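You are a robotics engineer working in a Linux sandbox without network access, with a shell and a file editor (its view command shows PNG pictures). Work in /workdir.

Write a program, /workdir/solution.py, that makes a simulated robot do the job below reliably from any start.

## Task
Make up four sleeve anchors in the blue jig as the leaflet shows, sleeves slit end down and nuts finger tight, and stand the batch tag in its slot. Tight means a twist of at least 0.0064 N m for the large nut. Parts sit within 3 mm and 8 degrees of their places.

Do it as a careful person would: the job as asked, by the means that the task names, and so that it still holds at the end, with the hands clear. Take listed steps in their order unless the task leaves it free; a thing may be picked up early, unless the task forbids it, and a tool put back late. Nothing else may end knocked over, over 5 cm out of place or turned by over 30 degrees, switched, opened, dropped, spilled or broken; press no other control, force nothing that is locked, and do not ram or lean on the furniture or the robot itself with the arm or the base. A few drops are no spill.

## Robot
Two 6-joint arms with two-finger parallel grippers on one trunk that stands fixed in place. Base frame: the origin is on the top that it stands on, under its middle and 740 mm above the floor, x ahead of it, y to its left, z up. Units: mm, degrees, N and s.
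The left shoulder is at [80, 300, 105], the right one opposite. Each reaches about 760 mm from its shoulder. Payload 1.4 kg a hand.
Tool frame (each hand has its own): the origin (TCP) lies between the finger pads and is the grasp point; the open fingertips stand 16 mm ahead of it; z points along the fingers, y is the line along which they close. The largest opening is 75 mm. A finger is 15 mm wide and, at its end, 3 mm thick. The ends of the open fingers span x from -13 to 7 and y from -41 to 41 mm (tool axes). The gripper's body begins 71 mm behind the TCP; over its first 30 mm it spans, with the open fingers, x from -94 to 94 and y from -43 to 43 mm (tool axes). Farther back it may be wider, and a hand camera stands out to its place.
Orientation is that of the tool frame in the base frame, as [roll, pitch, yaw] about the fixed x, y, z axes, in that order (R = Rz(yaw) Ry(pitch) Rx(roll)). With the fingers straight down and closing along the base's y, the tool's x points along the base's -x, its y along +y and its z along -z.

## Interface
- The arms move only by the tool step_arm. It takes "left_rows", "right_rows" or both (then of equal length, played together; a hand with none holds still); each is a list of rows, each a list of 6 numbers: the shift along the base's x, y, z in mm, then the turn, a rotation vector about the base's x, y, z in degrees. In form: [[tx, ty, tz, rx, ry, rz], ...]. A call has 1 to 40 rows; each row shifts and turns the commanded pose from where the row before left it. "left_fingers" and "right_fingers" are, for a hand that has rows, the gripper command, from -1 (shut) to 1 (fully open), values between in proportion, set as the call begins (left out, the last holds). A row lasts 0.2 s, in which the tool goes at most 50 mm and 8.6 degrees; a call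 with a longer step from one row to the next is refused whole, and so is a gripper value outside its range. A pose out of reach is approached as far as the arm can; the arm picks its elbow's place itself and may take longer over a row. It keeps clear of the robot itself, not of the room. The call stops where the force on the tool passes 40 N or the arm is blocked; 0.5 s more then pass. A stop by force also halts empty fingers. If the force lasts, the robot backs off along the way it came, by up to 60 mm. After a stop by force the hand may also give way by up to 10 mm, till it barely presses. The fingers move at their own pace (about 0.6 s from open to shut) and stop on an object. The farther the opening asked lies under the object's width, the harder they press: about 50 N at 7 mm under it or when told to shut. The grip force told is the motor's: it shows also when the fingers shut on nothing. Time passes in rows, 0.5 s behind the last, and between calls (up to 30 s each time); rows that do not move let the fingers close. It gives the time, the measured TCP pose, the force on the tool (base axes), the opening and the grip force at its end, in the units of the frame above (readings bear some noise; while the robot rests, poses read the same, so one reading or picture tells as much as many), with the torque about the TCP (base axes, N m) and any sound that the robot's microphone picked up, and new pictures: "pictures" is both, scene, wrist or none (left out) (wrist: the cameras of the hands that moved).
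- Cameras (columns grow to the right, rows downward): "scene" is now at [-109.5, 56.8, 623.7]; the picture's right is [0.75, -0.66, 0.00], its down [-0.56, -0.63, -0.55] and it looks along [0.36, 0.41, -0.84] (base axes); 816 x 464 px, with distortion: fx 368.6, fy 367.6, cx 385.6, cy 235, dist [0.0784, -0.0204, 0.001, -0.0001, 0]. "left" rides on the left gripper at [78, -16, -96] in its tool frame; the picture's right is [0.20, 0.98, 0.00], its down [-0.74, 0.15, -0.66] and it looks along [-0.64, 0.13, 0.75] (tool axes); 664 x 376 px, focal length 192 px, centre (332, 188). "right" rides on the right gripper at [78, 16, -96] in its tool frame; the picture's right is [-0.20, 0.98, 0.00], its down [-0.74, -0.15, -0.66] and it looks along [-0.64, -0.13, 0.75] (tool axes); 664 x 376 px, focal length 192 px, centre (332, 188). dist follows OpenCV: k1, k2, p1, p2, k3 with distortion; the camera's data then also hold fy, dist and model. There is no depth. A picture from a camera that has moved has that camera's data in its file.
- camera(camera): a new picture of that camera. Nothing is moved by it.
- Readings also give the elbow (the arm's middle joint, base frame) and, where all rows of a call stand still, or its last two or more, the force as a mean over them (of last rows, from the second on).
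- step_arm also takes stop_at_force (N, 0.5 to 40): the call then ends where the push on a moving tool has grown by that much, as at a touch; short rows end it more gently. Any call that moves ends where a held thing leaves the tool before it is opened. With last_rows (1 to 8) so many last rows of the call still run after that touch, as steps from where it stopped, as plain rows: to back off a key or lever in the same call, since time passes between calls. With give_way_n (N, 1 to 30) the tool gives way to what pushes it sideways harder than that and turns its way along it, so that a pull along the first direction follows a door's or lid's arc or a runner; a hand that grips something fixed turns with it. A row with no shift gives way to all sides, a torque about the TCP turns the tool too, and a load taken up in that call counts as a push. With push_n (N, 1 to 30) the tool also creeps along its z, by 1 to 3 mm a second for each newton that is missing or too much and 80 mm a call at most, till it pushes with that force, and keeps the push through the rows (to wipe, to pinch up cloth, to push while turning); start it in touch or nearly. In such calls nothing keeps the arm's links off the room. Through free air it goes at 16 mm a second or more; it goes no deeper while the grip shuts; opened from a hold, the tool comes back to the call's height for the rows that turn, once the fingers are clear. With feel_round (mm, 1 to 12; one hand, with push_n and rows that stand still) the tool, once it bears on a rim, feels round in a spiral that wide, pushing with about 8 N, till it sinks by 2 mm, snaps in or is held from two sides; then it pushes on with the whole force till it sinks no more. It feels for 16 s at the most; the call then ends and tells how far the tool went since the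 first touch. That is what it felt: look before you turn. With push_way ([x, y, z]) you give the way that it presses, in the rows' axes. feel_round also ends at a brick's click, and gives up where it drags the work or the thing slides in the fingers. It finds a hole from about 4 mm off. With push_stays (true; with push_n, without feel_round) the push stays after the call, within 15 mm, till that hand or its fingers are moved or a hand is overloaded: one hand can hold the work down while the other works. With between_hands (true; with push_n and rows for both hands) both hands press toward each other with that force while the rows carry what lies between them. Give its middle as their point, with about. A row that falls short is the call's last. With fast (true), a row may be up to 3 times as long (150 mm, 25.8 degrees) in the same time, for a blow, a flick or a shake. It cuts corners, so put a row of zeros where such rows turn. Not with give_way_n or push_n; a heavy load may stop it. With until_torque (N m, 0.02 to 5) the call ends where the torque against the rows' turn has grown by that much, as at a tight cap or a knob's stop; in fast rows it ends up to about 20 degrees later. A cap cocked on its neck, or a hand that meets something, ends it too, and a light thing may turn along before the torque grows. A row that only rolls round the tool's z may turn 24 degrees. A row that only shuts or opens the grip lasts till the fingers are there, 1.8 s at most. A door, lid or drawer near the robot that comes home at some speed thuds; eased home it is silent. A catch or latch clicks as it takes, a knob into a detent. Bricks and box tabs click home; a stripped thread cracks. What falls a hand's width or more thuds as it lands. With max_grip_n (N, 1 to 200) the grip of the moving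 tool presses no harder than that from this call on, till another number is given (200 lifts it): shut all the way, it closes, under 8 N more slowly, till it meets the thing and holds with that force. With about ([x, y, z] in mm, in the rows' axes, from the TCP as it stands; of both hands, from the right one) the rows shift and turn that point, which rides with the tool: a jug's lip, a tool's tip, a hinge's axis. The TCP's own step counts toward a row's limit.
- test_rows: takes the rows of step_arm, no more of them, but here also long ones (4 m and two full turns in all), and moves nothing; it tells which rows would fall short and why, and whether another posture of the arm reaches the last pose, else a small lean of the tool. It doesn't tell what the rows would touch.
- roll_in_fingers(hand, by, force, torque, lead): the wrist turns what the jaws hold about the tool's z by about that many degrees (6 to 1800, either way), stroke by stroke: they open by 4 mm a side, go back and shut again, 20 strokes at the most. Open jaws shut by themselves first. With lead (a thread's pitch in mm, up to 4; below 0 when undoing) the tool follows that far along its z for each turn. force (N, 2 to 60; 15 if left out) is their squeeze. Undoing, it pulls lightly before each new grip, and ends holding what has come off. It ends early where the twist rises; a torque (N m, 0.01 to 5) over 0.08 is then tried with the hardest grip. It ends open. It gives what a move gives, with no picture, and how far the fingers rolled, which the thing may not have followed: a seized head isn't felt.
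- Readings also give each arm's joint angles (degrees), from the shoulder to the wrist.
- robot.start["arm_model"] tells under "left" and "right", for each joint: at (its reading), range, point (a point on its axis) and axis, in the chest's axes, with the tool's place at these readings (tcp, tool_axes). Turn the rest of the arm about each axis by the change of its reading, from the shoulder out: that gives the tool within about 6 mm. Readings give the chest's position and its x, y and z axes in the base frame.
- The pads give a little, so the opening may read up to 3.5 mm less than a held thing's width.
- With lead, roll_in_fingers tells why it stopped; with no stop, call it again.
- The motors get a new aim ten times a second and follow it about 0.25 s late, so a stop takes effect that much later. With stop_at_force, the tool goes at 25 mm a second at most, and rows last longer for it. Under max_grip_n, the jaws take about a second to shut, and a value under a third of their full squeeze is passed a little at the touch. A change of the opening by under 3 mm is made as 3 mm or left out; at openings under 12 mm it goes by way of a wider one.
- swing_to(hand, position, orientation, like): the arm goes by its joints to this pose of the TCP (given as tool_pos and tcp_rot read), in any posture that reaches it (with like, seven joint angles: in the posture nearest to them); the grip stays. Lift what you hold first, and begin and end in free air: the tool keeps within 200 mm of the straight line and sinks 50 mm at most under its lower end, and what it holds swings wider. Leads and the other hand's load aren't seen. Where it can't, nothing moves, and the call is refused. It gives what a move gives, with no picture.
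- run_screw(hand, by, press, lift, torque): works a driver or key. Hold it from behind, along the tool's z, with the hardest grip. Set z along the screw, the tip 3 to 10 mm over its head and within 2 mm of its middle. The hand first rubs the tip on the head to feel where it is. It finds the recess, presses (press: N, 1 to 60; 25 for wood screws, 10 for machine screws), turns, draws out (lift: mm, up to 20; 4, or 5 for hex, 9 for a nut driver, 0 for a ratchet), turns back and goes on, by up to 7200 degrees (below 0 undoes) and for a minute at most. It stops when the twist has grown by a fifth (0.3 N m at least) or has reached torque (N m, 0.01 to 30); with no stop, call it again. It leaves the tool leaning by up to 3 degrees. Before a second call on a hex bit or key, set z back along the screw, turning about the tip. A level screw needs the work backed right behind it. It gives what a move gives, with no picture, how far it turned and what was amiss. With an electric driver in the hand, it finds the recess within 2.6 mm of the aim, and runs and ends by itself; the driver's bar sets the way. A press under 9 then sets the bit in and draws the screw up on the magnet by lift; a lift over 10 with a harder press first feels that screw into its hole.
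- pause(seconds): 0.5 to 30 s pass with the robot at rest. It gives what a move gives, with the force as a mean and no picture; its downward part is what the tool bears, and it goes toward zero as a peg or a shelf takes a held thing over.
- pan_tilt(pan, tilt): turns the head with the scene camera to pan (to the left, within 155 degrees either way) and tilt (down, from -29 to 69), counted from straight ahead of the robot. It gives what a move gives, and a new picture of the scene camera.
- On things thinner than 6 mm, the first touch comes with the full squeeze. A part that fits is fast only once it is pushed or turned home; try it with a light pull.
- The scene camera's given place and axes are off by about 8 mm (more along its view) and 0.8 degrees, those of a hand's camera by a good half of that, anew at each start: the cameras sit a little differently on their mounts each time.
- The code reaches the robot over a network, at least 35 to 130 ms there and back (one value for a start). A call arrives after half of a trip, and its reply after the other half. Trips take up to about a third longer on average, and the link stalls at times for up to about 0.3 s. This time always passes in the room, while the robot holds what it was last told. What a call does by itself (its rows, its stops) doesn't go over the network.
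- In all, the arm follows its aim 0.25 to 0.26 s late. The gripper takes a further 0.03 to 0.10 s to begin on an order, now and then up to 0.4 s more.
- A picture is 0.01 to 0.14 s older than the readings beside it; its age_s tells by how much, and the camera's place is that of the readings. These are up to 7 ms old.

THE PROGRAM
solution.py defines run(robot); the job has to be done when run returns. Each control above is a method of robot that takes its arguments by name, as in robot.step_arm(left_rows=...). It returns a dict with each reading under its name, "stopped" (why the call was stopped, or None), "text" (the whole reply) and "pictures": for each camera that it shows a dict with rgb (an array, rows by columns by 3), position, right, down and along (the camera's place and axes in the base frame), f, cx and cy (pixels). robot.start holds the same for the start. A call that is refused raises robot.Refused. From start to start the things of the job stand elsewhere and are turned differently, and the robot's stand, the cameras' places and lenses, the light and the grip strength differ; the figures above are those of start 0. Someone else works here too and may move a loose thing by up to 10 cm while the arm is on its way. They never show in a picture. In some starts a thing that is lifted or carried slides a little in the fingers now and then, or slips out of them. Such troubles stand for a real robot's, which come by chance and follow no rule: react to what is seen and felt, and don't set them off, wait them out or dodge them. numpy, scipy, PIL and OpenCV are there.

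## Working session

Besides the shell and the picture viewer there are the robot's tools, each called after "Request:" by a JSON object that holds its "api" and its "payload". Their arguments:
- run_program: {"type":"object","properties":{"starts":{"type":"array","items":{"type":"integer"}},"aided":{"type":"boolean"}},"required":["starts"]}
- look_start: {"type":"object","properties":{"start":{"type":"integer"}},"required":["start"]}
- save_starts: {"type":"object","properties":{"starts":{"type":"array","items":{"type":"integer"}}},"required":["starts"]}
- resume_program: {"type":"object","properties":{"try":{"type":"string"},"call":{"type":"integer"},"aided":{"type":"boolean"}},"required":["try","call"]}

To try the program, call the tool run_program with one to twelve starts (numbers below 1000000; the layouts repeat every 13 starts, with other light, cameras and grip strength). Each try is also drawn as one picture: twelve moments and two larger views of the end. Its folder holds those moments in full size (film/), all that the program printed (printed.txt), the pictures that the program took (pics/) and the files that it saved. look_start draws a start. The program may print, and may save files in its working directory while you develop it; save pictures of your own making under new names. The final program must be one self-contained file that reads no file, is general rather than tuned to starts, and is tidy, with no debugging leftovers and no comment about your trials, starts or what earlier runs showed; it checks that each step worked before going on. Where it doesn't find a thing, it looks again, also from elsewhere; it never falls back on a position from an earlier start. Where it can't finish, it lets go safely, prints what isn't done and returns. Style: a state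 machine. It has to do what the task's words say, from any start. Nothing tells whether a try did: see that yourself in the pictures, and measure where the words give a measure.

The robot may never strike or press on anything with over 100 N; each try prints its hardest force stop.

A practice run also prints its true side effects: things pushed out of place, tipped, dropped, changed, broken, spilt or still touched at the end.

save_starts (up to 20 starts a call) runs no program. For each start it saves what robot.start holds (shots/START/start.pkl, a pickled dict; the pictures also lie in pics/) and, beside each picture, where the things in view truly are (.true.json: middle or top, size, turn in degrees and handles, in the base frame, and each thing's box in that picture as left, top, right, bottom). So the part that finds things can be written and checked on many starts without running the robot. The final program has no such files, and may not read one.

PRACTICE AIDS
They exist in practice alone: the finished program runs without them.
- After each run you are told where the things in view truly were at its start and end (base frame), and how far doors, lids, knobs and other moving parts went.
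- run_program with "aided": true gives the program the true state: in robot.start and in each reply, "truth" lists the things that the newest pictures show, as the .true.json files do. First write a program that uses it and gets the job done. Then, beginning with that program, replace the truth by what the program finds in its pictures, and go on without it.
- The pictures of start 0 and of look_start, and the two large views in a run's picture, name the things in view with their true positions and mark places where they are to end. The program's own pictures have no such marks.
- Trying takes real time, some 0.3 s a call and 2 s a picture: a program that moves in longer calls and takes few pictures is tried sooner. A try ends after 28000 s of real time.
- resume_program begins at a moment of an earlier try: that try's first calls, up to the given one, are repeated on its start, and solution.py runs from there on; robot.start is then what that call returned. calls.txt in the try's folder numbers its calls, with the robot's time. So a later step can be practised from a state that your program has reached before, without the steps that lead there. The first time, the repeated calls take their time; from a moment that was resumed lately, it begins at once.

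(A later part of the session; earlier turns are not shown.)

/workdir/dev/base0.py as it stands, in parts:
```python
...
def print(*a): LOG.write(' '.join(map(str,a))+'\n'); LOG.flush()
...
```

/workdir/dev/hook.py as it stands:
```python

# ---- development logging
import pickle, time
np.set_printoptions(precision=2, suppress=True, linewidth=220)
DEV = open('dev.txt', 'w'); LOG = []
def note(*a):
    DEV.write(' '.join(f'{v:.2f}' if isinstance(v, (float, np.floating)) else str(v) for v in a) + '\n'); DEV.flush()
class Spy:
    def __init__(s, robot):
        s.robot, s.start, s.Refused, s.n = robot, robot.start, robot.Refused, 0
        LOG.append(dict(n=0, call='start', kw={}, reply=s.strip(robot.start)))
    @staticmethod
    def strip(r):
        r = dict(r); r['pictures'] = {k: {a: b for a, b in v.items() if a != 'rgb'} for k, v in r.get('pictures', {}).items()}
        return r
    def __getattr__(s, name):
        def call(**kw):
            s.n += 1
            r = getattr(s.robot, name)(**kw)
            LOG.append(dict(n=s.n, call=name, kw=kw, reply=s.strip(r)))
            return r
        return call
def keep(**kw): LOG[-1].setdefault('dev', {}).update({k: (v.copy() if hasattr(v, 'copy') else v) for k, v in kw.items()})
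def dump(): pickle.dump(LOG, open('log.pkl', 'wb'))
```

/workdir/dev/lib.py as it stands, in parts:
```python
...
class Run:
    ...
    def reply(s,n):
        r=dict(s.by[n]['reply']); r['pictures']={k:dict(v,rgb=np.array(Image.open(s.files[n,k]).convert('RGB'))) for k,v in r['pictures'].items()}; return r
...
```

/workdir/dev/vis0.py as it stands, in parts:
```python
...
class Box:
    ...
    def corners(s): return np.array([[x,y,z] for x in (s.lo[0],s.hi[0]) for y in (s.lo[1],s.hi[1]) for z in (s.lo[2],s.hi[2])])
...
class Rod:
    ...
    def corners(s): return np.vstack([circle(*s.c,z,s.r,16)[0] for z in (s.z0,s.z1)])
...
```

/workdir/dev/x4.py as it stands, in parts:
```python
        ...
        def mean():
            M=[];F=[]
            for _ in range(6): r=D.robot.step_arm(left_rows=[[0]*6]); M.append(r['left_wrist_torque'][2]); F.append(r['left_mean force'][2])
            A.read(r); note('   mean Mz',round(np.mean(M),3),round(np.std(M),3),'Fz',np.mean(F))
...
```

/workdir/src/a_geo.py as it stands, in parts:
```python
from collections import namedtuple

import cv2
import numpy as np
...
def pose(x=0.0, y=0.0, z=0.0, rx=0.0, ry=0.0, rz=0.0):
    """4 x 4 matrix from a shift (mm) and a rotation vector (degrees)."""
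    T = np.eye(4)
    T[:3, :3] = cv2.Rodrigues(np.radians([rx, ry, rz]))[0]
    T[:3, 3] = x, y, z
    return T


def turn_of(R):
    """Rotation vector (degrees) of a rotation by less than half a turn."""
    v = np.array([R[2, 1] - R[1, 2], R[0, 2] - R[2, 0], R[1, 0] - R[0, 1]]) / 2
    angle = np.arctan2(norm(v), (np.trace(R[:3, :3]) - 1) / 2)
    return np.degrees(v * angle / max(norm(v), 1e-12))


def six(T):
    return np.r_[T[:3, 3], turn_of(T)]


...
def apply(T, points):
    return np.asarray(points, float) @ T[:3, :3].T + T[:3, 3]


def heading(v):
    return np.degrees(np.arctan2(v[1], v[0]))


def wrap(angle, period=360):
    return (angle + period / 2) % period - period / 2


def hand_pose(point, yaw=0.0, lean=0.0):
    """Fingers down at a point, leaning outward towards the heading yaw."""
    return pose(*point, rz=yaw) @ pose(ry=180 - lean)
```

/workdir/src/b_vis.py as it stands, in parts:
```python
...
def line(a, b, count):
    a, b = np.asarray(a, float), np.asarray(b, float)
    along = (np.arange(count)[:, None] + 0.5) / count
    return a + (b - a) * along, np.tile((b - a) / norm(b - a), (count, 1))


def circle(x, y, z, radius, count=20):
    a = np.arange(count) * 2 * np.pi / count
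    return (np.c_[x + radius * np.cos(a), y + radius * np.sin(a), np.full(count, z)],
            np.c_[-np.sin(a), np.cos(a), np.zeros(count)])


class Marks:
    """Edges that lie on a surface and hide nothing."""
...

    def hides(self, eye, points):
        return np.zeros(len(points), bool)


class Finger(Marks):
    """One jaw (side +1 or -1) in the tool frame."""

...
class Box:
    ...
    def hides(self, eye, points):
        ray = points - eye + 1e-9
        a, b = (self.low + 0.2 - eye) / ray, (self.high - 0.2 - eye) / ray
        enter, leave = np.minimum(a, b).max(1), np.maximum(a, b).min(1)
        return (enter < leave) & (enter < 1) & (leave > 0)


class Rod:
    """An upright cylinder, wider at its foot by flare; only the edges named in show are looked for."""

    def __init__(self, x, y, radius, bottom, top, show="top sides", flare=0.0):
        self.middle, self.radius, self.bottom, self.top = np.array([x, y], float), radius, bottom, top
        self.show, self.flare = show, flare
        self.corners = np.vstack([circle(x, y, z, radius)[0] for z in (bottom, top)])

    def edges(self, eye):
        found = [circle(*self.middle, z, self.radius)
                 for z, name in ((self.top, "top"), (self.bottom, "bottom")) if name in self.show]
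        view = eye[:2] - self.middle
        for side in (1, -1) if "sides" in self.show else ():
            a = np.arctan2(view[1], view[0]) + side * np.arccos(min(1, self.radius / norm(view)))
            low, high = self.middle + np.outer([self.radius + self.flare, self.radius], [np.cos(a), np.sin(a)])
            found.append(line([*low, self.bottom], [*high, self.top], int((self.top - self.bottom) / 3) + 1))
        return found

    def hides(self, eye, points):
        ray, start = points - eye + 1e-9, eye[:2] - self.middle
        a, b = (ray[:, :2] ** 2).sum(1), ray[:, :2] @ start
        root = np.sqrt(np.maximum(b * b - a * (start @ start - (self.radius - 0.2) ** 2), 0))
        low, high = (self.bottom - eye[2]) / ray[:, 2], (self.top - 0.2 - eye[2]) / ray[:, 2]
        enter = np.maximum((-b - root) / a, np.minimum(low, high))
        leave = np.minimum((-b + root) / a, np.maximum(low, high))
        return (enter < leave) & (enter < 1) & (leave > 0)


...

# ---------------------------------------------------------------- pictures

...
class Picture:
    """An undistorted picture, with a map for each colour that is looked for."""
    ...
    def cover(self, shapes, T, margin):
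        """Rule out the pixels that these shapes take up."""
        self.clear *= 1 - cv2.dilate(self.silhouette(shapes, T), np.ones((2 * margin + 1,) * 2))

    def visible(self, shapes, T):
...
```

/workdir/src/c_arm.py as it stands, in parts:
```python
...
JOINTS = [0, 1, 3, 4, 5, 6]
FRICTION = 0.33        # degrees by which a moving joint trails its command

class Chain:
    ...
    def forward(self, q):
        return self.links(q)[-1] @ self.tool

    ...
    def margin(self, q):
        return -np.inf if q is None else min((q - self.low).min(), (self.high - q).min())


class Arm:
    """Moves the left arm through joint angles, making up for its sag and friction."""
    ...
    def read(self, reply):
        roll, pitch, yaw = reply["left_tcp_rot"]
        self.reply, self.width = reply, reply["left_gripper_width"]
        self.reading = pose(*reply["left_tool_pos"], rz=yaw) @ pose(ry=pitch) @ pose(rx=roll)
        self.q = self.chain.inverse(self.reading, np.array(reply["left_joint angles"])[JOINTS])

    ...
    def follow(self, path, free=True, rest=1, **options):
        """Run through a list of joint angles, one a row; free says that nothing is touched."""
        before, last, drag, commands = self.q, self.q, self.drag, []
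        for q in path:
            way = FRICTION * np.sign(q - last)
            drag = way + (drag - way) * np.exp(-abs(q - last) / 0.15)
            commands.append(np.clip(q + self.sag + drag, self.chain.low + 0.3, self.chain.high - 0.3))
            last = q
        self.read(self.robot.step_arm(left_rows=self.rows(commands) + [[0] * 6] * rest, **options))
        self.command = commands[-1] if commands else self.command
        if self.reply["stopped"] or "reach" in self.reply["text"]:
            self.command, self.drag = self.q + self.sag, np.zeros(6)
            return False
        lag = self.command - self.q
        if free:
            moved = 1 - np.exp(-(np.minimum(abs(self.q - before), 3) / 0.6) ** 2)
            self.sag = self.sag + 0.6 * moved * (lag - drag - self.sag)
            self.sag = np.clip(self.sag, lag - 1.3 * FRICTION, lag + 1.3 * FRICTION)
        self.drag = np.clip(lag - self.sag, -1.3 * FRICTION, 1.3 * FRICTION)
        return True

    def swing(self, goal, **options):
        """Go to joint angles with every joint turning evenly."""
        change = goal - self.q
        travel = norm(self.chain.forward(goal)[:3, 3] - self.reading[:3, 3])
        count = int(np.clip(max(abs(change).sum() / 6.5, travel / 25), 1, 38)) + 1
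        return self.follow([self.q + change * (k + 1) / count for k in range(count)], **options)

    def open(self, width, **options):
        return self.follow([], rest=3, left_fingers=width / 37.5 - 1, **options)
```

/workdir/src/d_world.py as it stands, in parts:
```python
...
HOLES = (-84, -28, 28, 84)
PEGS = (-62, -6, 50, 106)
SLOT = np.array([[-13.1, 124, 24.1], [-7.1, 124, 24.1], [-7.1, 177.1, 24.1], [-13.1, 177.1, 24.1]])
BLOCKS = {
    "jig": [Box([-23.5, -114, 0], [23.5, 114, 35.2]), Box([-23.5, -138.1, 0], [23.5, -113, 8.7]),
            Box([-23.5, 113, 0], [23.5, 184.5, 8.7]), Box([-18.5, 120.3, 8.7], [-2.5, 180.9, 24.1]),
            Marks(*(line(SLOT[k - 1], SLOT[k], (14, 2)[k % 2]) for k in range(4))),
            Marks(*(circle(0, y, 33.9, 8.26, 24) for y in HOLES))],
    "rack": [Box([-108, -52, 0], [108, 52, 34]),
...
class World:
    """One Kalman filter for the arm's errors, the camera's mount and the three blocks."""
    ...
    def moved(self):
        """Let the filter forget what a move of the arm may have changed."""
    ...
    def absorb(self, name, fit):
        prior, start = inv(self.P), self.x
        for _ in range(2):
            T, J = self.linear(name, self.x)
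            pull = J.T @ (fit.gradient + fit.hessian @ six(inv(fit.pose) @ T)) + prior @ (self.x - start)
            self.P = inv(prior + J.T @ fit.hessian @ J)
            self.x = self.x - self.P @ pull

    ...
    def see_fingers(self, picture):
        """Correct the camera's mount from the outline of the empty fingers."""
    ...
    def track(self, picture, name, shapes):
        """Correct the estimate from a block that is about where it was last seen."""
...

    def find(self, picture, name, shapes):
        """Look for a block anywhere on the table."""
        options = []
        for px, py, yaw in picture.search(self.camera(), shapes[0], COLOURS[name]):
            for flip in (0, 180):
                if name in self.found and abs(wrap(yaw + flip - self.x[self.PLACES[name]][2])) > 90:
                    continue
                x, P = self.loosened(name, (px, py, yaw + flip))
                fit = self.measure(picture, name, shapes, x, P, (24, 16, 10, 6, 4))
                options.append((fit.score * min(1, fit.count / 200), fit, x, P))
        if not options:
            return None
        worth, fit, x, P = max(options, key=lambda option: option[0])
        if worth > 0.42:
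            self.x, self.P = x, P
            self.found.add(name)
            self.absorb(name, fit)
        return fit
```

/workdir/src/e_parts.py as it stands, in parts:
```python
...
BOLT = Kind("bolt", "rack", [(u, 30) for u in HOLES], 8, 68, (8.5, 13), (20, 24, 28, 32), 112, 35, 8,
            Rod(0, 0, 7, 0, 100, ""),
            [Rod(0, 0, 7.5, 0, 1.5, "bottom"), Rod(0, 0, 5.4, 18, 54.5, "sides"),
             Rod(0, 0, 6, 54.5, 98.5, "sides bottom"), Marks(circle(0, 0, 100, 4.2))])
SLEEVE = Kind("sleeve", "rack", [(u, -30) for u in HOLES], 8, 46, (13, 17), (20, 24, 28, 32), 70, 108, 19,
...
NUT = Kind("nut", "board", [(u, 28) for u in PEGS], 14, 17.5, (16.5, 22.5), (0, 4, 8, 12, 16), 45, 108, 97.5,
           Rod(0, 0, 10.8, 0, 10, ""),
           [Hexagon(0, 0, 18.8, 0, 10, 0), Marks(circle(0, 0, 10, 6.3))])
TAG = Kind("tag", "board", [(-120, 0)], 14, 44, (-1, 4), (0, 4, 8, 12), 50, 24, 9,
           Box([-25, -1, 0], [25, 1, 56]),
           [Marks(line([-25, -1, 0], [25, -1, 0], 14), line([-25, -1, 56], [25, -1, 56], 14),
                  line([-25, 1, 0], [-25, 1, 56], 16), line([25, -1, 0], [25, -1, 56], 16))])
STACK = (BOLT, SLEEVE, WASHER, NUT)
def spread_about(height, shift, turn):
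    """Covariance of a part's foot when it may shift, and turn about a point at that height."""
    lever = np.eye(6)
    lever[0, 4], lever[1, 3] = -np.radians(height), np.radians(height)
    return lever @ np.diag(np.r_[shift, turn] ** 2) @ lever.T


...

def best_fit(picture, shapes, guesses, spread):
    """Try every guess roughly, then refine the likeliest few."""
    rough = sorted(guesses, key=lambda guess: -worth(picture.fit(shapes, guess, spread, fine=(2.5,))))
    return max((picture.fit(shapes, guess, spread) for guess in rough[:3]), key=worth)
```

View /workdir/tmp/a.png

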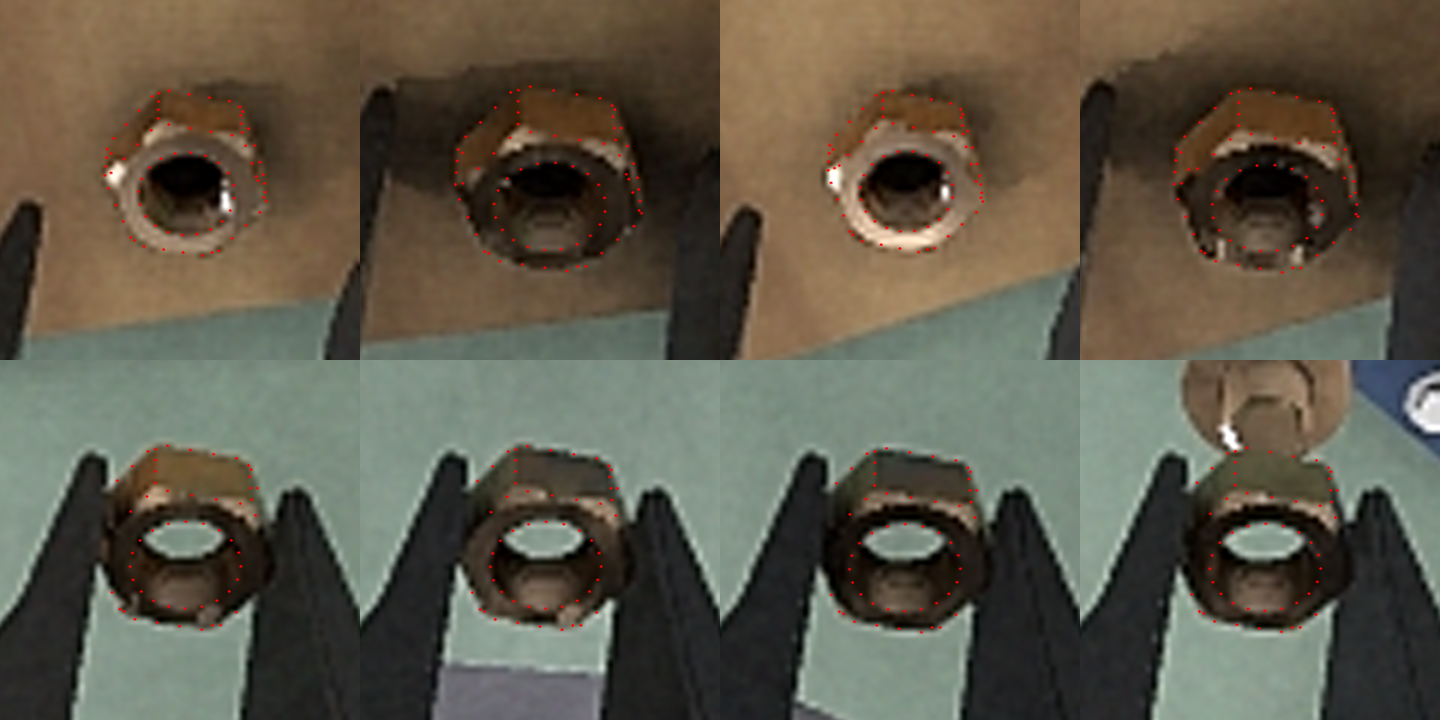

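```bash
cd /workdir && python3 - <<'E'
s=open('src/e_parts.py').read()
s=s.replace('''            [Rod(0, 0, 7.5, 0, 1.5, "bottom"), Rod(0, 0, 5.4, 18, 54.5, "sides"),
             Rod(0, 0, 6, 54.5, 98.5, "sides bottom"), Marks(circle(0, 0, 100, 4.2))])''','''            [Rod(0, 0, 7.5, 0, 1.5, "bottom"), Rod(0, 0, 5.4, 1.5, 18, "sides", 2.2),
             Rod(0, 0, 5.4, 18, 54.5, "sides"), Rod(0, 0, 6, 54.5, 98.5, "sides bottom"),
             Marks(circle(0, 0, 100, 4.2))])''')
s=s.replace('''def best_fit(picture, shapes, guesses, spread):
    """Try every guess roughly, then refine the likeliest few."""
    rough = sorted(guesses, key=lambda guess: -worth(picture.fit(shapes, guess, spread, fine=(2.5,))))
    return max((picture.fit(shapes, guess, spread) for guess in rough[:3]), key=worth)
''','''def best_fit(picture, shapes, guesses, spread):
    """Try every guess roughly, then refine the likeliest few."""
    rough = sorted(guesses, key=lambda guess: -worth(picture.fit(shapes, guess, spread, fine=(2.5,))))
    return max((picture.fit(shapes, guess, spread) for guess in rough[:4]), key=worth)


class Stock:
    """Where each part is: in its holder, or on one of the jig's places."""

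    def __init__(self):
        self.kept = {kind.name: list(kind.spots) for kind in (*STACK, TAG)}
        self.fitted = {kind.name: [] for kind in (*STACK, TAG)}

    def standing(self, block):
        """The parts that stand in a block, each as (kind, x, y, height of its foot)."""
        if block == "jig":
            return [(kind, x, y, kind.seat) for kind in (*STACK, TAG) for x, y in self.fitted[kind.name]]
        return [(kind, x, y, kind.foot) for kind in (*STACK, TAG) if kind.holder == block
                for x, y in self.kept[kind.name]]

    def shapes(self, block):
        """A block with the parts in it. Those in the jig only hide what lies behind them."""
        shapes = list(BLOCKS[block])
        for kind, x, y, z in self.standing(block):
            if kind is TAG:
                shapes.append(Screen([x - 2, y - 26, z], [x + 2, y + 26, z + 56]))
            elif block == "jig":
                shapes.append(Rod(x, y, kind.bulk.radius + 1, z, z + kind.bulk.top, ""))
            elif kind is not NUT:
                radius, show = {"bolt": (6, "top sides"), "sleeve": (8, "top sides"), "washer": (12, "top")}[kind.name]
                shapes.append(Rod(x, y, radius, max(z, BLOCKS[block][0].high[2]), z + kind.bulk.top - (kind is BOLT), show))
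        return shapes
''')
open('src/e_parts.py','w').write(s)

s=open('src/b_vis.py').read()
s=s.replace('''class Rod:
''','''class Screen(Box):
    """A box that hides things but is not looked for."""

    def edges(self, eye):
        return []


class Rod:
''',1)
s=s.replace('''        return (enter < leave) & (enter < 1) & (leave > 0)


class Screen''','''        return (enter < leave) & (enter < 1) & (leave > 0)

    def distance(self, points):
        beyond = np.maximum(self.low - points, points - self.high)
        return norm(np.maximum(beyond, 0), axis=1) + np.minimum(beyond.max(1), 0)

    def balls(self):
        """Its top, as rows of x, y, z and a radius."""
        x, y = np.meshgrid(*(np.linspace(a, b, int((b - a) / 12) + 2) for a, b in zip(self.low[:2], self.high)))
        return np.c_[x.ravel(), y.ravel(), np.full(x.size, self.high[2]), np.zeros(x.size)]


class Screen''',1)
s=s.replace('''        return (enter < leave) & (enter < 1) & (leave > 0)


class Hexagon''','''        return (enter < leave) & (enter < 1) & (leave > 0)

    def distance(self, points):
        beyond = np.c_[norm(points[:, :2] - self.middle, axis=1) - self.radius,
                       np.maximum(self.bottom - points[:, 2], points[:, 2] - self.top)]
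        return norm(np.maximum(beyond, 0), axis=1) + np.minimum(beyond.max(1), 0)

    def balls(self):
        """Its rim and its shaft, as rows of x, y, z and a radius."""
        shaft = [[*self.middle, z, self.radius] for z in np.arange(self.top - self.radius, self.bottom, -10)]
        return np.vstack([np.c_[circle(*self.middle, self.top, self.radius, 6)[0], np.zeros(6)], *shaft])


class Hexagon''',1)
s=s.replace('''    def hides(self, eye, points):
        return np.zeros(len(points), bool)
''','''    def hides(self, eye, points):
        return np.zeros(len(points), bool)

    def balls(self):
        return np.zeros((0, 4))
''',1)
open('src/b_vis.py','w').write(s)

s=open('src/c_arm.py').read()
s=s.replace("FRICTION = 0.33 ","FRICTION = 0.28 ")
s=s.replace('''        if free:
''','''        if free and norm(self.force) < 6:
''')
s=s.replace('''        self.reply, self.width = reply, reply["left_gripper_width"]
''','''        self.reply, self.width, self.force = reply, reply["left_gripper_width"], np.array(reply["left_ft_force"])
''')
i=s.index('    def swing(self')
s=s[:i]+'''    def between(self, start, goal):
        """Rows of joint angles in which every joint turns evenly."""
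        travel = norm(self.chain.forward(goal)[:3, 3] - self.chain.forward(start)[:3, 3])
        count = int(np.clip(max(abs(goal - start).sum() / 6.5, travel / 25), 1, 37)) + 1
        return list(np.linspace(start, goal, count + 1)[1:])


'''
open('src/c_arm.py','w').write(s)
E
cat > src/f_hand.py <<'E'


# ---------------------------------------------------------------- the hand

HOUSING = [Box([-55, -45, -130], [30, 45, -66]), Box([30, -44, -130], [96, 12, -76])]
JAW = ((-13, 4, 4, 16), (-27, 8, -11, 4), (-50, 19, -38, -11), (-50, 27, -66, -38))     # back, thickness, z from, z to
OPEN = 37


class Stopped(Exception):
    """A move did not get to its end."""


class Dropped(Exception):
    """The part has left the fingers."""


class Hand:
    """Takes the tool to true poses, clear of the things on the table."""

    def __init__(self, arm, world, stock):
        self.arm, self.world, self.stock, self.foot = arm, world, stock, arm.chain.foot
        self.kind, self.held = None, np.eye(4)         # what is held, and its pose in the tool frame

    def bearing(self, point):
        return heading(point[:2] - self.foot)

    def polar(self, radius, bearing, z, lean=0, turn=0):
        a = np.radians(bearing)
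        return hand_pose([*(self.foot + radius * np.array([np.cos(a), np.sin(a)])), z], bearing + turn, lean)

    def joints(self, T, margin=1.5):
        """Joint angles for a pose, or None where it is out of reach."""
        bearing = self.bearing(T[:3, 3])
        q = self.world.joints(T, np.array([-bearing, 10, 100, 60, 90, wrap(heading(-T[:2, 0]) - bearing)]))
        return q if self.arm.chain.margin(q) > margin else None

    def highest(self, T, wish):
        """That pose raised by as much of wish as the arm reaches."""
        return next((pose(z=z) @ T for z in np.arange(wish, 0, -6) if self.joints(pose(z=z) @ T, 2.5) is not None), T)

    def drawn_in(self, T, radius):
        """That pose, no farther from the arm's foot than radius."""
        out = T[:2, 3] - self.foot
        return pose(*out * min(0, radius / norm(out) - 1)) @ T

    def obstacles(self):
        balls = [np.zeros((0, 4))]
        for name in self.world.found & set(BLOCKS):
            own = np.vstack([shape.balls() for shape in self.stock.shapes(name)])
            balls.append(np.c_[apply(self.world.place(name), own[:, :3]), own[:, 3]])
        return np.vstack(balls)

    def clearance(self, T, balls, width, tips=True):
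        """Least distance of the hand and its load from the obstacles and the table."""
        boxes = HOUSING + [Box([back, min(a, b), z0], [8, max(a, b), z1])
                           for back, thick, z0, z1 in JAW[0 if tips else 2:]
                           for a, b in np.outer([1, -1], [width / 2, width / 2 + thick])]
        solids = [(box, T) for box in boxes] + ([(self.kind.bulk, T @ self.held)] if self.kind else [])
        balls = balls[norm(balls[:, :2] - T[:2, 3], axis=1) < 170]
        return min(min((solid.distance(apply(inv(X), balls[:, :3])) - balls[:, 3]).min(initial=99),
                       apply(X, solid.corners)[:, 2].min()) for solid, X in solids)

    def follow(self, path, look=False, **options):
        if any(q is None for q in path):
            raise Stopped("out of reach")
        if look:
            options.update(pictures="wrist", rest=max(2, options.get("rest", 0)))
        done = self.arm.follow(path, **options)
        note('      .', self.arm.robot.n, self.world.tool()[:3, 3], 'F', self.arm.force, 'w', self.arm.width, self.arm.reply['stopped'] or '', [l for l in self.arm.reply['text'].split('\n') if 'reach' in l or 'sound' in l] or '')  # dev
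        if self.kind and ("left the" in (self.arm.reply["stopped"] or "") or self.arm.width < self.kind.widths[0] - 3):
            raise Dropped
        if not done:
            raise Stopped(self.arm.reply["stopped"] or "out of reach")

    def slide(self, T, step=12, **options):
        """Go to a pose in a straight line."""
        now, q, path = self.world.tool(), self.arm.q, []
        shift, turn = T[:3, 3] - now[:3, 3], turn_of(T @ inv(now))
        count = int(min(37, max(norm(shift) / step, norm(turn) / 5) + 1))
        for share in np.arange(1, count + 1) / count:
            X = pose(0, 0, 0, *turn * share) @ now
            X[:3, 3] = now[:3, 3] + shift * share
            path.append(self.world.joints(X, q))
            q = q if path[-1] is None else path[-1]
        self.follow(path, **options)

    def settle(self, T, point=(0, 0, 0), within=0.45, tries=4):
        """Nudge the tool until a point of it is where that pose puts it."""
        for _ in range(tries):
            miss = apply(self.world.tool(), point) - apply(T, point)
            if norm(miss[:2]) < within and abs(miss[2]) < 1.2 or norm(self.arm.force) > 6:
                return
            self.slide(T, rest=0)

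    def travel(self, T, **options):
        """Swing to a pose, by the first of a few routes that is clear."""
        goal = self.joints(T, 0.5)
        if goal is None:
            raise Stopped("out of reach")
        rise, fall = (self.joints(self.highest(self.drawn_in(X, 280), max(0, 190 - X[2, 3])), 0.5)
                      for X in (self.world.tool(), T))
        balls, best = self.obstacles(), (-np.inf, None)
        for route in ([goal], [fall, goal], [rise, goal], [rise, fall, goal]):
            if all(q is not None for q in route):
                legs = [self.arm.between(a, b) for a, b in zip([self.arm.q, *route], route)]
                gap = min(self.clearance(self.world.tool(q=q), balls, self.arm.width) for leg in legs for q in leg)
                if gap > best[0] + 1:
                    best = gap, legs
                if gap > 12:
                    break
        note('    travel legs', len(best[1]), 'gap', best[0])  # dev
        for leg in best[1][:-1]:
            self.follow(leg, rest=0)
        self.follow(best[1][-1], **options)

    def spin(self, axis, yaws, heights, lean=0, step=18, **options):
        """Turn the tool about an upright axis, from one yaw and height to another."""
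        count, path = int(np.ceil(abs(yaws[1] - yaws[0]) / step)), []
        for yaw, z in zip(np.linspace(*yaws, count + 1)[1:], np.linspace(*heights, count + 1)[1:]):
            path.append(self.joints(hand_pose([*axis, z], yaw, lean), 0.3))
        self.follow(path, free=False, fast=True, **options)

    def set_fingers(self, width, rest=3, **options):
        self.follow([], free=False, rest=rest, left_fingers=width / 37.5 - 1, **options)

    def part(self):
        """Pose of the held part."""
        return self.world.tool() @ self.held

    def carrying(self, part):
        """The tool's pose that gives the held part this one."""
        return part @ inv(self.held)
E
cat > src/g_eye.py <<'E'


# ---------------------------------------------------------------- the hand's camera

HOUSING_IN_VIEW = [Box([-95, -75, -100], [10, 75, -66])]


class Eye:
    """Takes pictures with the hand's camera and keeps the world and the held part up to date."""

    def __init__(self, hand):
        self.hand, self.arm, self.world, self.stock = hand, hand.arm, hand.world, hand.stock
        self.picture = self.bare = None

    def look(self, block=None, tag=''):
        """Take in the newest picture. Returns how well that block was seen where it is expected."""
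        world, hand = self.world, self.hand
        if "left" not in self.arm.reply["pictures"]:
            hand.follow([], free=False, look=True)
        picture = self.picture = Picture(self.arm.reply["pictures"]["left"])
        world.moved()
        text, before = f'  [{self.arm.robot.n}] {tag}:', world.tool()[:3, 3]  # dev
        if hand.kind is None and self.arm.width > 25:
            fingers = world.see_fingers(picture)
            text += f' h{fingers.score * 100:.0f}'  # dev
        tool = world.view("hand", world.x)
        picture.cover(world.fingers() + HOUSING_IN_VIEW, tool, 1)
        self.bare = copy(picture)
        picture.cover(world.fingers() + HOUSING_IN_VIEW, tool, 3)
        if hand.kind:
            picture.cover([hand.kind.bulk], tool @ hand.held, 5)
        score = 0.0
        if block in world.found:
            fit = world.track(picture, block, self.stock.shapes(block))
            score = fit.score * (fit.count >= 60)
            text += f' {block} {fit.score * 100:.0f}/{fit.count}'  # dev
        note(text, 'shift', world.tool()[:3, 3] - before)  # dev
        keep(tag=tag, x=world.x, P=world.P, command=self.arm.command, sag=self.arm.sag, held=hand.held, kind=hand.kind and hand.kind.name, kept=deepcopy(self.stock.kept), fitted=deepcopy(self.stock.fitted))  # dev
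        return score

    def find(self, block):
        """Whether the block is in the newest picture, where it was or anywhere else."""
        world, shapes = self.world, self.stock.shapes(block)
        known = world.measure(self.picture, block, shapes, world.x, world.P, ()) if block in world.found else None
        fit = world.find(self.picture, block, shapes, 0.42 if known is None else max(0.42, known.score + 0.08))
        note('    find', block, known and (round(known.score, 2), known.count), fit and (round(fit.score, 2), fit.count), world.x[world.PLACES[block]])  # dev
        if fit is None and known is not None:
            fit = world.track(self.picture, block, shapes)
        keep(x=world.x, P=world.P)  # dev
        return fit is not None and fit.score > 0.42 and fit.count > 100

    def gauge(self):
        """Measure where the part sits in the fingers. Returns how far it has slid, or None if it is not seen."""
        hand, kind = self.hand, self.hand.kind
        tool = self.world.view("hand", self.world.x)
        spread = spread_about(kind.grip, (0.6, 0.25, 1.0), (0.4, 1.5, 2 if kind is NUT else 0.1))
        fit = self.bare.fit(kind.outline, tool @ hand.held, spread)
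        slides = np.arange(-4, (kind.bulk.corners[:, 2].max() + 16 - kind.grip), 2)
        other = best_fit(self.bare, kind.outline, [tool @ hand.held @ pose(z=-s) for s in slides], spread)
        note(f'    gauge {fit.score:.2f}/{fit.count} {worth(fit):.0f}', six(inv(tool @ hand.held) @ fit.pose), f'other {other.score:.2f}/{other.count} {worth(other):.0f}', six(inv(tool @ hand.held) @ other.pose), truth_of(self))  # dev
        if worth(other) > worth(fit) + 3:
            fit = other
        if fit.score < 0.42:
            return None
        before, hand.held = hand.held, inv(tool) @ fit.pose
        return -(inv(before) @ hand.held)[2, 3]

    def measure(self, kind, block, part, heights=(0,), yaws=(0,), around=()):
        """Fit of a part that stands about at that pose in a block, and the pose at which it is seen."""
        view = self.world.view(block, self.world.x)
        spread = spread_about(0, (0.7, 0.7, 0.6), (0.4, 0.4, 2 if kind is NUT else 0.1))
        guesses = [view @ part @ pose(z=z, rz=yaw) for z in heights for yaw in yaws]
        fit = best_fit(self.bare, [*kind.outline, *around], guesses, spread)
        return fit, inv(view) @ fit.pose
E
cat > src/h_job.py <<'E'


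# ---------------------------------------------------------------- the job

ANCHORS = [(0, HOLES[k]) for k in (2, 1, 3, 0)]
ORDER = [(kind, place) for kind in STACK for place in ANCHORS] + [(TAG, tuple(SLOT.mean(0)[:2]))]
JIG_VIEWS = ((170, 10, 150, 0, 0), (170, -10, 150, 0, -50), (170, 0, 150, 0, 45), (170, 0, 190, 22, 20))
USUAL_BEARING = {"jig": 0, "rack": -55, "board": 65}
NUDGES = ((0, 0), (0, 0), (1.3, 0), (-1.3, 0), (0, 1.3), (0, -1.3), (0, 0))
STROKE, PITCH = 180, 1.75


class GiveUp(Exception):
    """This step cannot be done."""


class Job:
    """The state machine. Each state is a method that returns the next one."""

    def __init__(self, robot):
        self.arm, self.stock = Arm(robot), Stock()
        self.world = World(self.arm)
        self.hand = Hand(self.arm, self.world, self.stock)
        self.eye = Eye(self.hand)
        self.todo, self.failures = list(ORDER), 0
        self.kind = self.place = self.spot = self.grip = self.lean = None

    def run(self):
        state = self.survey
        while state:
            note(state.__name__.upper(), self.kind and self.kind.name, self.place, 't', self.arm.reply['time'])  # dev
            try:
                state = state()
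            except Dropped:
                note('DROPPED', self.arm.reply['text'][:1500])  # dev
                state = self.lost
            except Stopped as why:
                note('STOPPED', why)  # dev
                state = self.recover
            except GiveUp as why:
                print(f"Stopping: {why}.")
                state = self.finish

    # ------------------------------------------------------------ finding things

    def survey(self):
        hand = self.hand
        hand.travel(hand.polar(260, 0, 165, 5))
        for k, view in enumerate(JIG_VIEWS):
            hand.travel(hand.polar(*view), left_fingers=(1, 0.3, 0.3, 0)[k], look=True)
            self.eye.look("jig", 'survey')
            if "jig" not in self.world.found:
                self.eye.find("jig")
        for block in ("jig", "board", "rack"):
            if block not in self.world.found:
                self.seek(block)
        return self.choose

    def seek(self, block):
        """Look for a block from one place after another."""
        hand = self.hand
        first = hand.bearing(self.world.place(block)[:3, 3]) if block in self.world.found else USUAL_BEARING[block]
        for radius, z, lean in ((260, 210, 18), (330, 230, 28), (200, 180, 12)):
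            for offset in (0, 25, -25, 50, -50, 80, -80):
                if abs(first + offset) < 110:
                    hand.travel(hand.polar(radius, first + offset, z, lean), look=True)
                    self.eye.look(None, 'seek')
                    if self.eye.find(block):
                        return
        raise GiveUp(f"the {block} was not found")

    def choose(self):
        if not self.todo:
            return self.finish
        self.kind, self.place = self.todo[0]
        if not self.stock.kept[self.kind.name]:
            raise GiveUp(f"no {self.kind.name} is left")
        holder = self.world.place(self.kind.holder)
        self.spot = min(self.stock.kept[self.kind.name], key=lambda s: norm(apply(holder, [*s, 0])[:2] - self.hand.foot))
        return self.approach

    # ------------------------------------------------------------ taking a part

    def kept_part(self, yaw=None):
        """Pose of the chosen part in its holder."""
        return self.world.place(self.kind.holder) @ pose(*self.spot, self.kind.foot, rz=90 if yaw is None else yaw)

    def plan_grip(self, part, period):
        """The most upright grip that reaches the part, can lift it and touches nothing else."""
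        hand, kind = self.hand, self.kind
        point, balls = apply(part, [0, 0, kind.grip]), hand.obstacles()
        bearing = hand.bearing(point)
        turns = wrap(heading(part[:2, 0]) - bearing, period) + period * np.array([0, 1, -1]) if period \
            else np.array([0, 20, -20, 40, -40, 60, -60])
        balls = balls[norm(balls[:, :2] - point[:2], axis=1) > (30 if kind is TAG else 14)]
        for lean in kind.leans:
            for turn in sorted(turns[abs(turns) < 100], key=abs):
                grip = hand_pose(point, bearing + turn, lean)
                if all(hand.joints(pose(z=z) @ grip, 3) is not None for z in (0, kind.lift - kind.foot)) \
                        and hand.clearance(grip, balls, OPEN, tips=False) > 6:
                    note('    grip lean', lean, 'turn', turn, 'r', norm(point[:2] - hand.foot), 'gap', hand.clearance(grip, balls, OPEN, tips=False))  # dev
                    return grip, lean
        raise GiveUp(f"the {kind.name} is out of reach")

    def approach(self):
        hand, eye, kind = self.hand, self.eye, self.kind
        point = self.kept_part()[:3, 3]
        radius = np.clip(norm(point[:2] - hand.foot), 200, 360)
        hand.travel(hand.polar(radius, hand.bearing(point), 165, 20), left_fingers=OPEN / 37.5 - 1, look=True)
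        eye.look(None, kind.name + ' watch')
        if not eye.find(kind.holder):
            self.seek(kind.holder)
            return self.retry
        period, yaw = {"nut": 60, "tag": 180}.get(kind.name), None
        for _ in range(2 if kind is NUT else 1):
            grip, self.lean = self.plan_grip(self.kept_part(yaw), period)
            hand.travel(hand.highest(grip, kind.bulk.corners[:, 2].max() + 30 - kind.grip), look=True)
            if eye.look(kind.holder, kind.name + ' above') < 0.42:
                return self.retry
            if kind is NUT and yaw is None:
                fit, seen = eye.measure(NUT, "board", pose(*self.spot, NUT.foot), yaws=range(0, 60, 5))
                yaw = heading(seen[:2, 0])
                note('    nut yaw', yaw, fit.score, six(seen)[:3], (90 + 13 * (3 - PEGS.index(self.spot[0])) + 30) % 60)  # dev
        self.grip = inv(self.world.place(kind.holder)) @ grip
        self.grip[:3, 3] = *self.spot, kind.foot + kind.grip
        return self.take

    def take(self):
        hand, kind = self.hand, self.kind
        holder = self.world.place(kind.holder)
        hand.slide(pose(z=4) @ holder @ self.grip, step=8, stop_at_force=15)
        hand.settle(holder @ self.grip, within=0.8, tries=2)
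        self.eye.look(kind.holder, kind.name + ' around')
        holder = self.world.place(kind.holder)
        hand.settle(holder @ self.grip, within=0.9, tries=3)
        hand.set_fingers(0, rest=5, max_grip_n=200)
        if not kind.widths[0] < self.arm.width < kind.widths[1]:
            note('    BAD WIDTH', self.arm.width)  # dev
            hand.set_fingers(OPEN)
            return self.recover
        tool = self.world.tool()
        hand.kind, hand.held = kind, inv(tool) @ pose(*self.kept_part()[:3, 3], rz=heading(-tool[:2, 0]))
        hand.held[1, 3] = 0
        self.stock.kept[kind.name].remove(self.spot)
        return self.lift

    def lift(self):
        hand, kind = self.hand, self.kind
        start = self.world.tool()
        hand.slide(pose(z=min(32, kind.lift - kind.foot)) @ start, step=6, free=False, rest=0)
        hand.slide(hand.highest(start, max(kind.lift, kind.mouth) + 20 - kind.foot), step=20, look=True)
        self.eye.look(None, kind.name + ' lifted')
        self.eye.gauge()
        return self.carry

    # ------------------------------------------------------------ fitting it

    def over(self, z, nudge=(0, 0), out=0):
        """The tool's pose that holds the part upright with its foot at that height over its place."""
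        jig = self.world.place("jig")
        point = apply(jig, [*np.add(self.place, nudge), z])
        yaw = self.hand.bearing(point)
        point[:2] += out * np.array([np.cos(np.radians(yaw)), np.sin(np.radians(yaw))])
        if self.kind is TAG:
            yaw += wrap(heading(jig[:2, 1]) - yaw, 180)
        elif self.kind is NUT:
            yaw += 30
        elif self.lean > 14:
            yaw += 42 if self.place[1] < 0 else -46
        return self.hand.carrying(pose(*point, rz=yaw))

    def carry(self):
        hand, kind = self.hand, self.kind
        hand.travel(hand.highest(self.over(kind.mouth + 15, out=55), 10 if kind.mouth > 50 else 35), look=True)
        self.eye.look("jig", kind.name + ' near')
        if self.eye.gauge() is None:
            note('    NOT SEEN')  # dev
        return self.aim

    def aim(self):
        hand, kind = self.hand, self.kind
        hand.slide(self.over(kind.mouth + 16), look=True)
        self.eye.look("jig", kind.name + ' high')
        self.eye.gauge()
        hand.slide(self.over(kind.mouth + 5), step=5)
        hand.settle(self.over(kind.mouth + 5), hand.held[:3, 3], tries=3)
        self.eye.look("jig", kind.name + ' hover')
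        self.eye.gauge()
        return self.insert

    def lower(self, heights, nudge=(0, 0), step=6):
        """Lower the part through these heights until it rests on something. Returns its foot's height."""
        for z in heights:
            self.hand.slide(self.over(z, nudge), step=step, free=False, rest=0)
            foot = self.hand.part()[:3, 3]
            note('    down', z, 'err', foot - apply(self.over(z) @ self.hand.held, [0, 0, 0]))  # dev
            if foot[2] > z + 3.5:
                break
        return foot[2]

    def insert(self):
        hand, kind, nudge = self.hand, self.kind, NUDGES[self.failures % len(NUDGES)]
        hand.settle(self.over(kind.mouth + 4, nudge), hand.held[:3, 3])
        foot = self.lower(kind.mouth + np.array([2, 0, -2, -5, -8][:4 if kind is NUT else 5]), nudge)
        if kind is NUT:
            return self.start_thread if abs(foot - kind.mouth) < 2 else self.recover
        if foot > kind.mouth - 4:
            return self.recover
        heights = [z for z in (60, 42, 37, 33, *(kind.seat + np.array([10, 3, -1, -5]))) if kind.seat - 6 < z < foot - 3]
        foot = self.lower(sorted(heights, reverse=True))
        for nudge in NUDGES[2:]:
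            if foot > kind.seat + 2.5:
                foot = self.lower([foot - 5, kind.seat - 5], nudge)
        note('    seated', foot, kind.seat)  # dev
        hand.slide(self.over(foot), free=False, rest=0)
        return self.release

    def release(self):
        self.hand.kind = None
        self.hand.set_fingers(OPEN)
        self.stock.fitted[self.kind.name].append(self.place)
        return self.check

    def inspect(self):
        """Rise clear of the anchors and measure the part just fitted: its fit and the height of its foot."""
        kind, tool = self.kind, self.world.tool()
        self.hand.slide(self.hand.highest(tool, (100 if kind is TAG else 142) - tool[2, 3]), step=10, look=True)
        self.eye.look("jig", kind.name + ' check')
        around = [Rod(0, 0, 23, -kind.seat, kind.mouth - kind.seat, "")] if kind in (BOLT, TAG) else []
        fit, seen = self.eye.measure(kind, "jig", pose(*self.place, kind.seat, rz=90 * (kind is TAG)),
                                     heights=np.arange(-2, 20, 1.5), yaws=range(0, 60, 10) if kind is NUT else (0,), around=around)
        note(f'    inspect {fit.score:.2f}/{fit.count}', six(seen) - [*self.place, kind.seat, 0, 0, 0], truth_at(self, kind, apply(self.world.place('jig'), [*self.place, kind.seat + 20])))  # dev
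        return fit, seen

    def check(self):
        self.inspect()
        self.todo.pop(0)
        self.failures = 0
        return self.choose

    # ------------------------------------------------------------ running a nut down

    def start_thread(self):
        hand, tool = self.hand, self.world.tool()
        yaw, z = heading(-tool[:2, 0]), tool[2, 3]
        self.axis = tool[:2, 3] - hand.part()[:2, 3] + apply(self.world.place("jig"), [*self.place, 0])[:2]
        hand.spin(self.axis, (yaw, yaw - 90), (z - 4, z - 4.5), self.lean, step=12)
        hand.slide(pose(z=z - 0.4 - self.world.tool()[2, 3]) @ self.world.tool(), free=False, rest=0)
        hand.kind = None
        hand.set_fingers(OPEN)
        self.stock.fitted["nut"].append(self.place)
        self.flats, self.nut_height = yaw - 90, NUT.mouth - 0.4
        return self.screw

    def screw(self):
        hand = self.hand
        fit, seen = self.inspect()
        axis = apply(self.world.place("jig"), [*self.place, 0])[:2]
        bearing = hand.bearing(axis)
        first = bearing + STROKE / 2 + wrap(self.flats - bearing - STROKE / 2, 60) * 1
        first = bearing + np.clip(first - bearing, 72, 108)
        lead, z = PITCH * STROKE / 360, self.nut_height + NUT.grip
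        hand.travel(hand_pose([*axis, 142], first), look=True, left_fingers=28 / 37.5 - 1)
        self.eye.look("jig", 'nut start')
        axis = apply(self.world.place("jig"), [*self.place, 0])[:2]
        hand.slide(hand_pose([*axis, z], first), step=6)
        hand.settle(hand_pose([*axis, z], first), within=0.6, tries=2)
        for k in range(14):
            press = 1 + 3 * (k < 2) + 9 * (k >= 12)
            hand.set_fingers(0, rest=1, max_grip_n=200 if k >= 12 else 20)
            below = max(z - lead, 117.5)
            hand.spin(axis, (first, first - STROKE), (z - press, below - press), look=True)
            note('    stroke', k, self.world.tool()[:3, 3] - [*axis, 0], self.arm.force, self.arm.reply['left_wrist_torque'], self.arm.width, truth_at(self, NUT, [*axis, 105]))  # dev
            keep(tag='stroke', x=self.world.x, P=self.world.P)  # dev
            z = below
            if press > 5:
                hand.slide(hand_pose([*axis, z], first - STROKE), free=False, rest=0)
            hand.set_fingers(28, rest=1)
            if k < 13:
                hand.spin(axis, (first - STROKE, first), (z + 0.5, z + 0.5), step=24)
        return self.check

    # ------------------------------------------------------------ troubles, and the end

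    def retry(self):
        self.failures += 1
        if self.failures > 8:
            raise GiveUp(f"the {self.kind.name} could not be fitted")
        return self.carry if self.hand.kind else self.choose

    def recover(self):
        tool = self.world.tool()
        self.hand.slide(self.hand.highest(tool, 25 if self.hand.kind else max(0, 142 - tool[2, 3])), step=8, free=False)
        return self.retry

    def lost(self):
        self.hand.kind = None
        self.hand.follow([], rest=10, look=True, left_fingers=0)  # dev
        self.eye.look(None, 'lost')  # dev
        note(self.arm.reply.get('truth'))  # dev
        raise GiveUp(f"the {self.kind.name} was dropped")

    def finish(self):
        for kind, place in self.todo:
            print(f"Not done: the {kind.name} at {place[1]:.0f} mm along the jig.")
        try:
            tool = self.world.tool()
            self.hand.slide(self.hand.highest(tool, max(0, 145 - tool[2, 3])))
            self.hand.travel(self.hand.polar(290, 0, 185, 15), look=True)
            self.eye.look("jig", 'end')  # dev
        except (Stopped, Dropped):
            print("The hand could not be parked.")


def run(robot):
    robot = Spy(robot)  # dev
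    try:  # dev
        Job(robot).run()  # dev
    finally:  # dev
        dump()  # dev
    return  # dev
    Job(robot).run()
E
python3 - <<'E'
s=open('/workdir/src/a_geo.py').read()
s=s.replace("from collections import namedtuple\n","from collections import namedtuple\nfrom copy import copy\n")
open('/workdir/src/a_geo.py','w').write(s)
s=open('/workdir/src/b_vis.py').read()
s=s.replace("        self.clear *= 1 - cv2.dilate(","        self.clear = self.clear * (1 - cv2.dilate(").replace("np.ones((2 * margin + 1,) * 2))\n","np.ones((2 * margin + 1,) * 2)))\n")
open('/workdir/src/b_vis.py','w').write(s)
s=open('/workdir/src/d_world.py').read()
s=s.replace('''    def find(self, picture, name, shapes):
        """Look for a block anywhere on the table."""''','''    def find(self, picture, name, shapes, least):
        """Look for a block anywhere on the table; a place counts if it scores better than least."""''')
s=s.replace('''        if not options:
            return None
        worth, fit, x, P = max(options, key=lambda option: option[0])
        if worth > 0.42:
            self.x, self.P = x, P
            self.found.add(name)
            self.absorb(name, fit)
        return fit
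''','''        score, fit, x, P = max(options, key=lambda option: option[0], default=(0, None, None, None))
        if score <= least:
            return None
        self.x, self.P = x, P
        self.found.add(name)
        self.absorb(name, fit)
        return fit
''')
open('/workdir/src/d_world.py','w').write(s)
E
cat >> dev/hook.py <<'E'
from copy import deepcopy
NAMES={'bolt':'long anchor bolt','sleeve':'long slit sleeve','washer':'large washer','nut':'large nut','tag':'batch tag'}
def truth_at(obj,kind,p):
    ts=[t for t in obj.arm.reply.get('truth',[]) if t['name']==NAMES[kind.name]]
    t=min(ts,key=lambda t:norm(np.array(t['centre'])-p),default=None)
    return '' if t is None or norm(np.array(t['centre'])-p)>60 else ('TRUTH',t['centre'],t['yaw'],t['tilt'])
def truth_of(eye):
    k=eye.hand.kind; c=apply(eye.hand.part(),[0,0,k.bulk.corners[:,2].max()/2]); t=truth_at(eye,k,c)
    return t and ('TRUTH',(np.array(t[1])-c).round(1).tolist(),t[3])
E
cat > mk.sh <<'E'
#!/bin/bash
cd /workdir
if [ -z "$1" ]; then cat src/[a-y]_*.py dev/hook.py > solution.py; else cat src/[a-y]_*.py dev/hook.py dev/$1.py > solution.py; fi
python3 -m py_compile solution.py
E
./mk.sh && wc solution.py
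```

```text
 1213  7069 58706 solution.py
```

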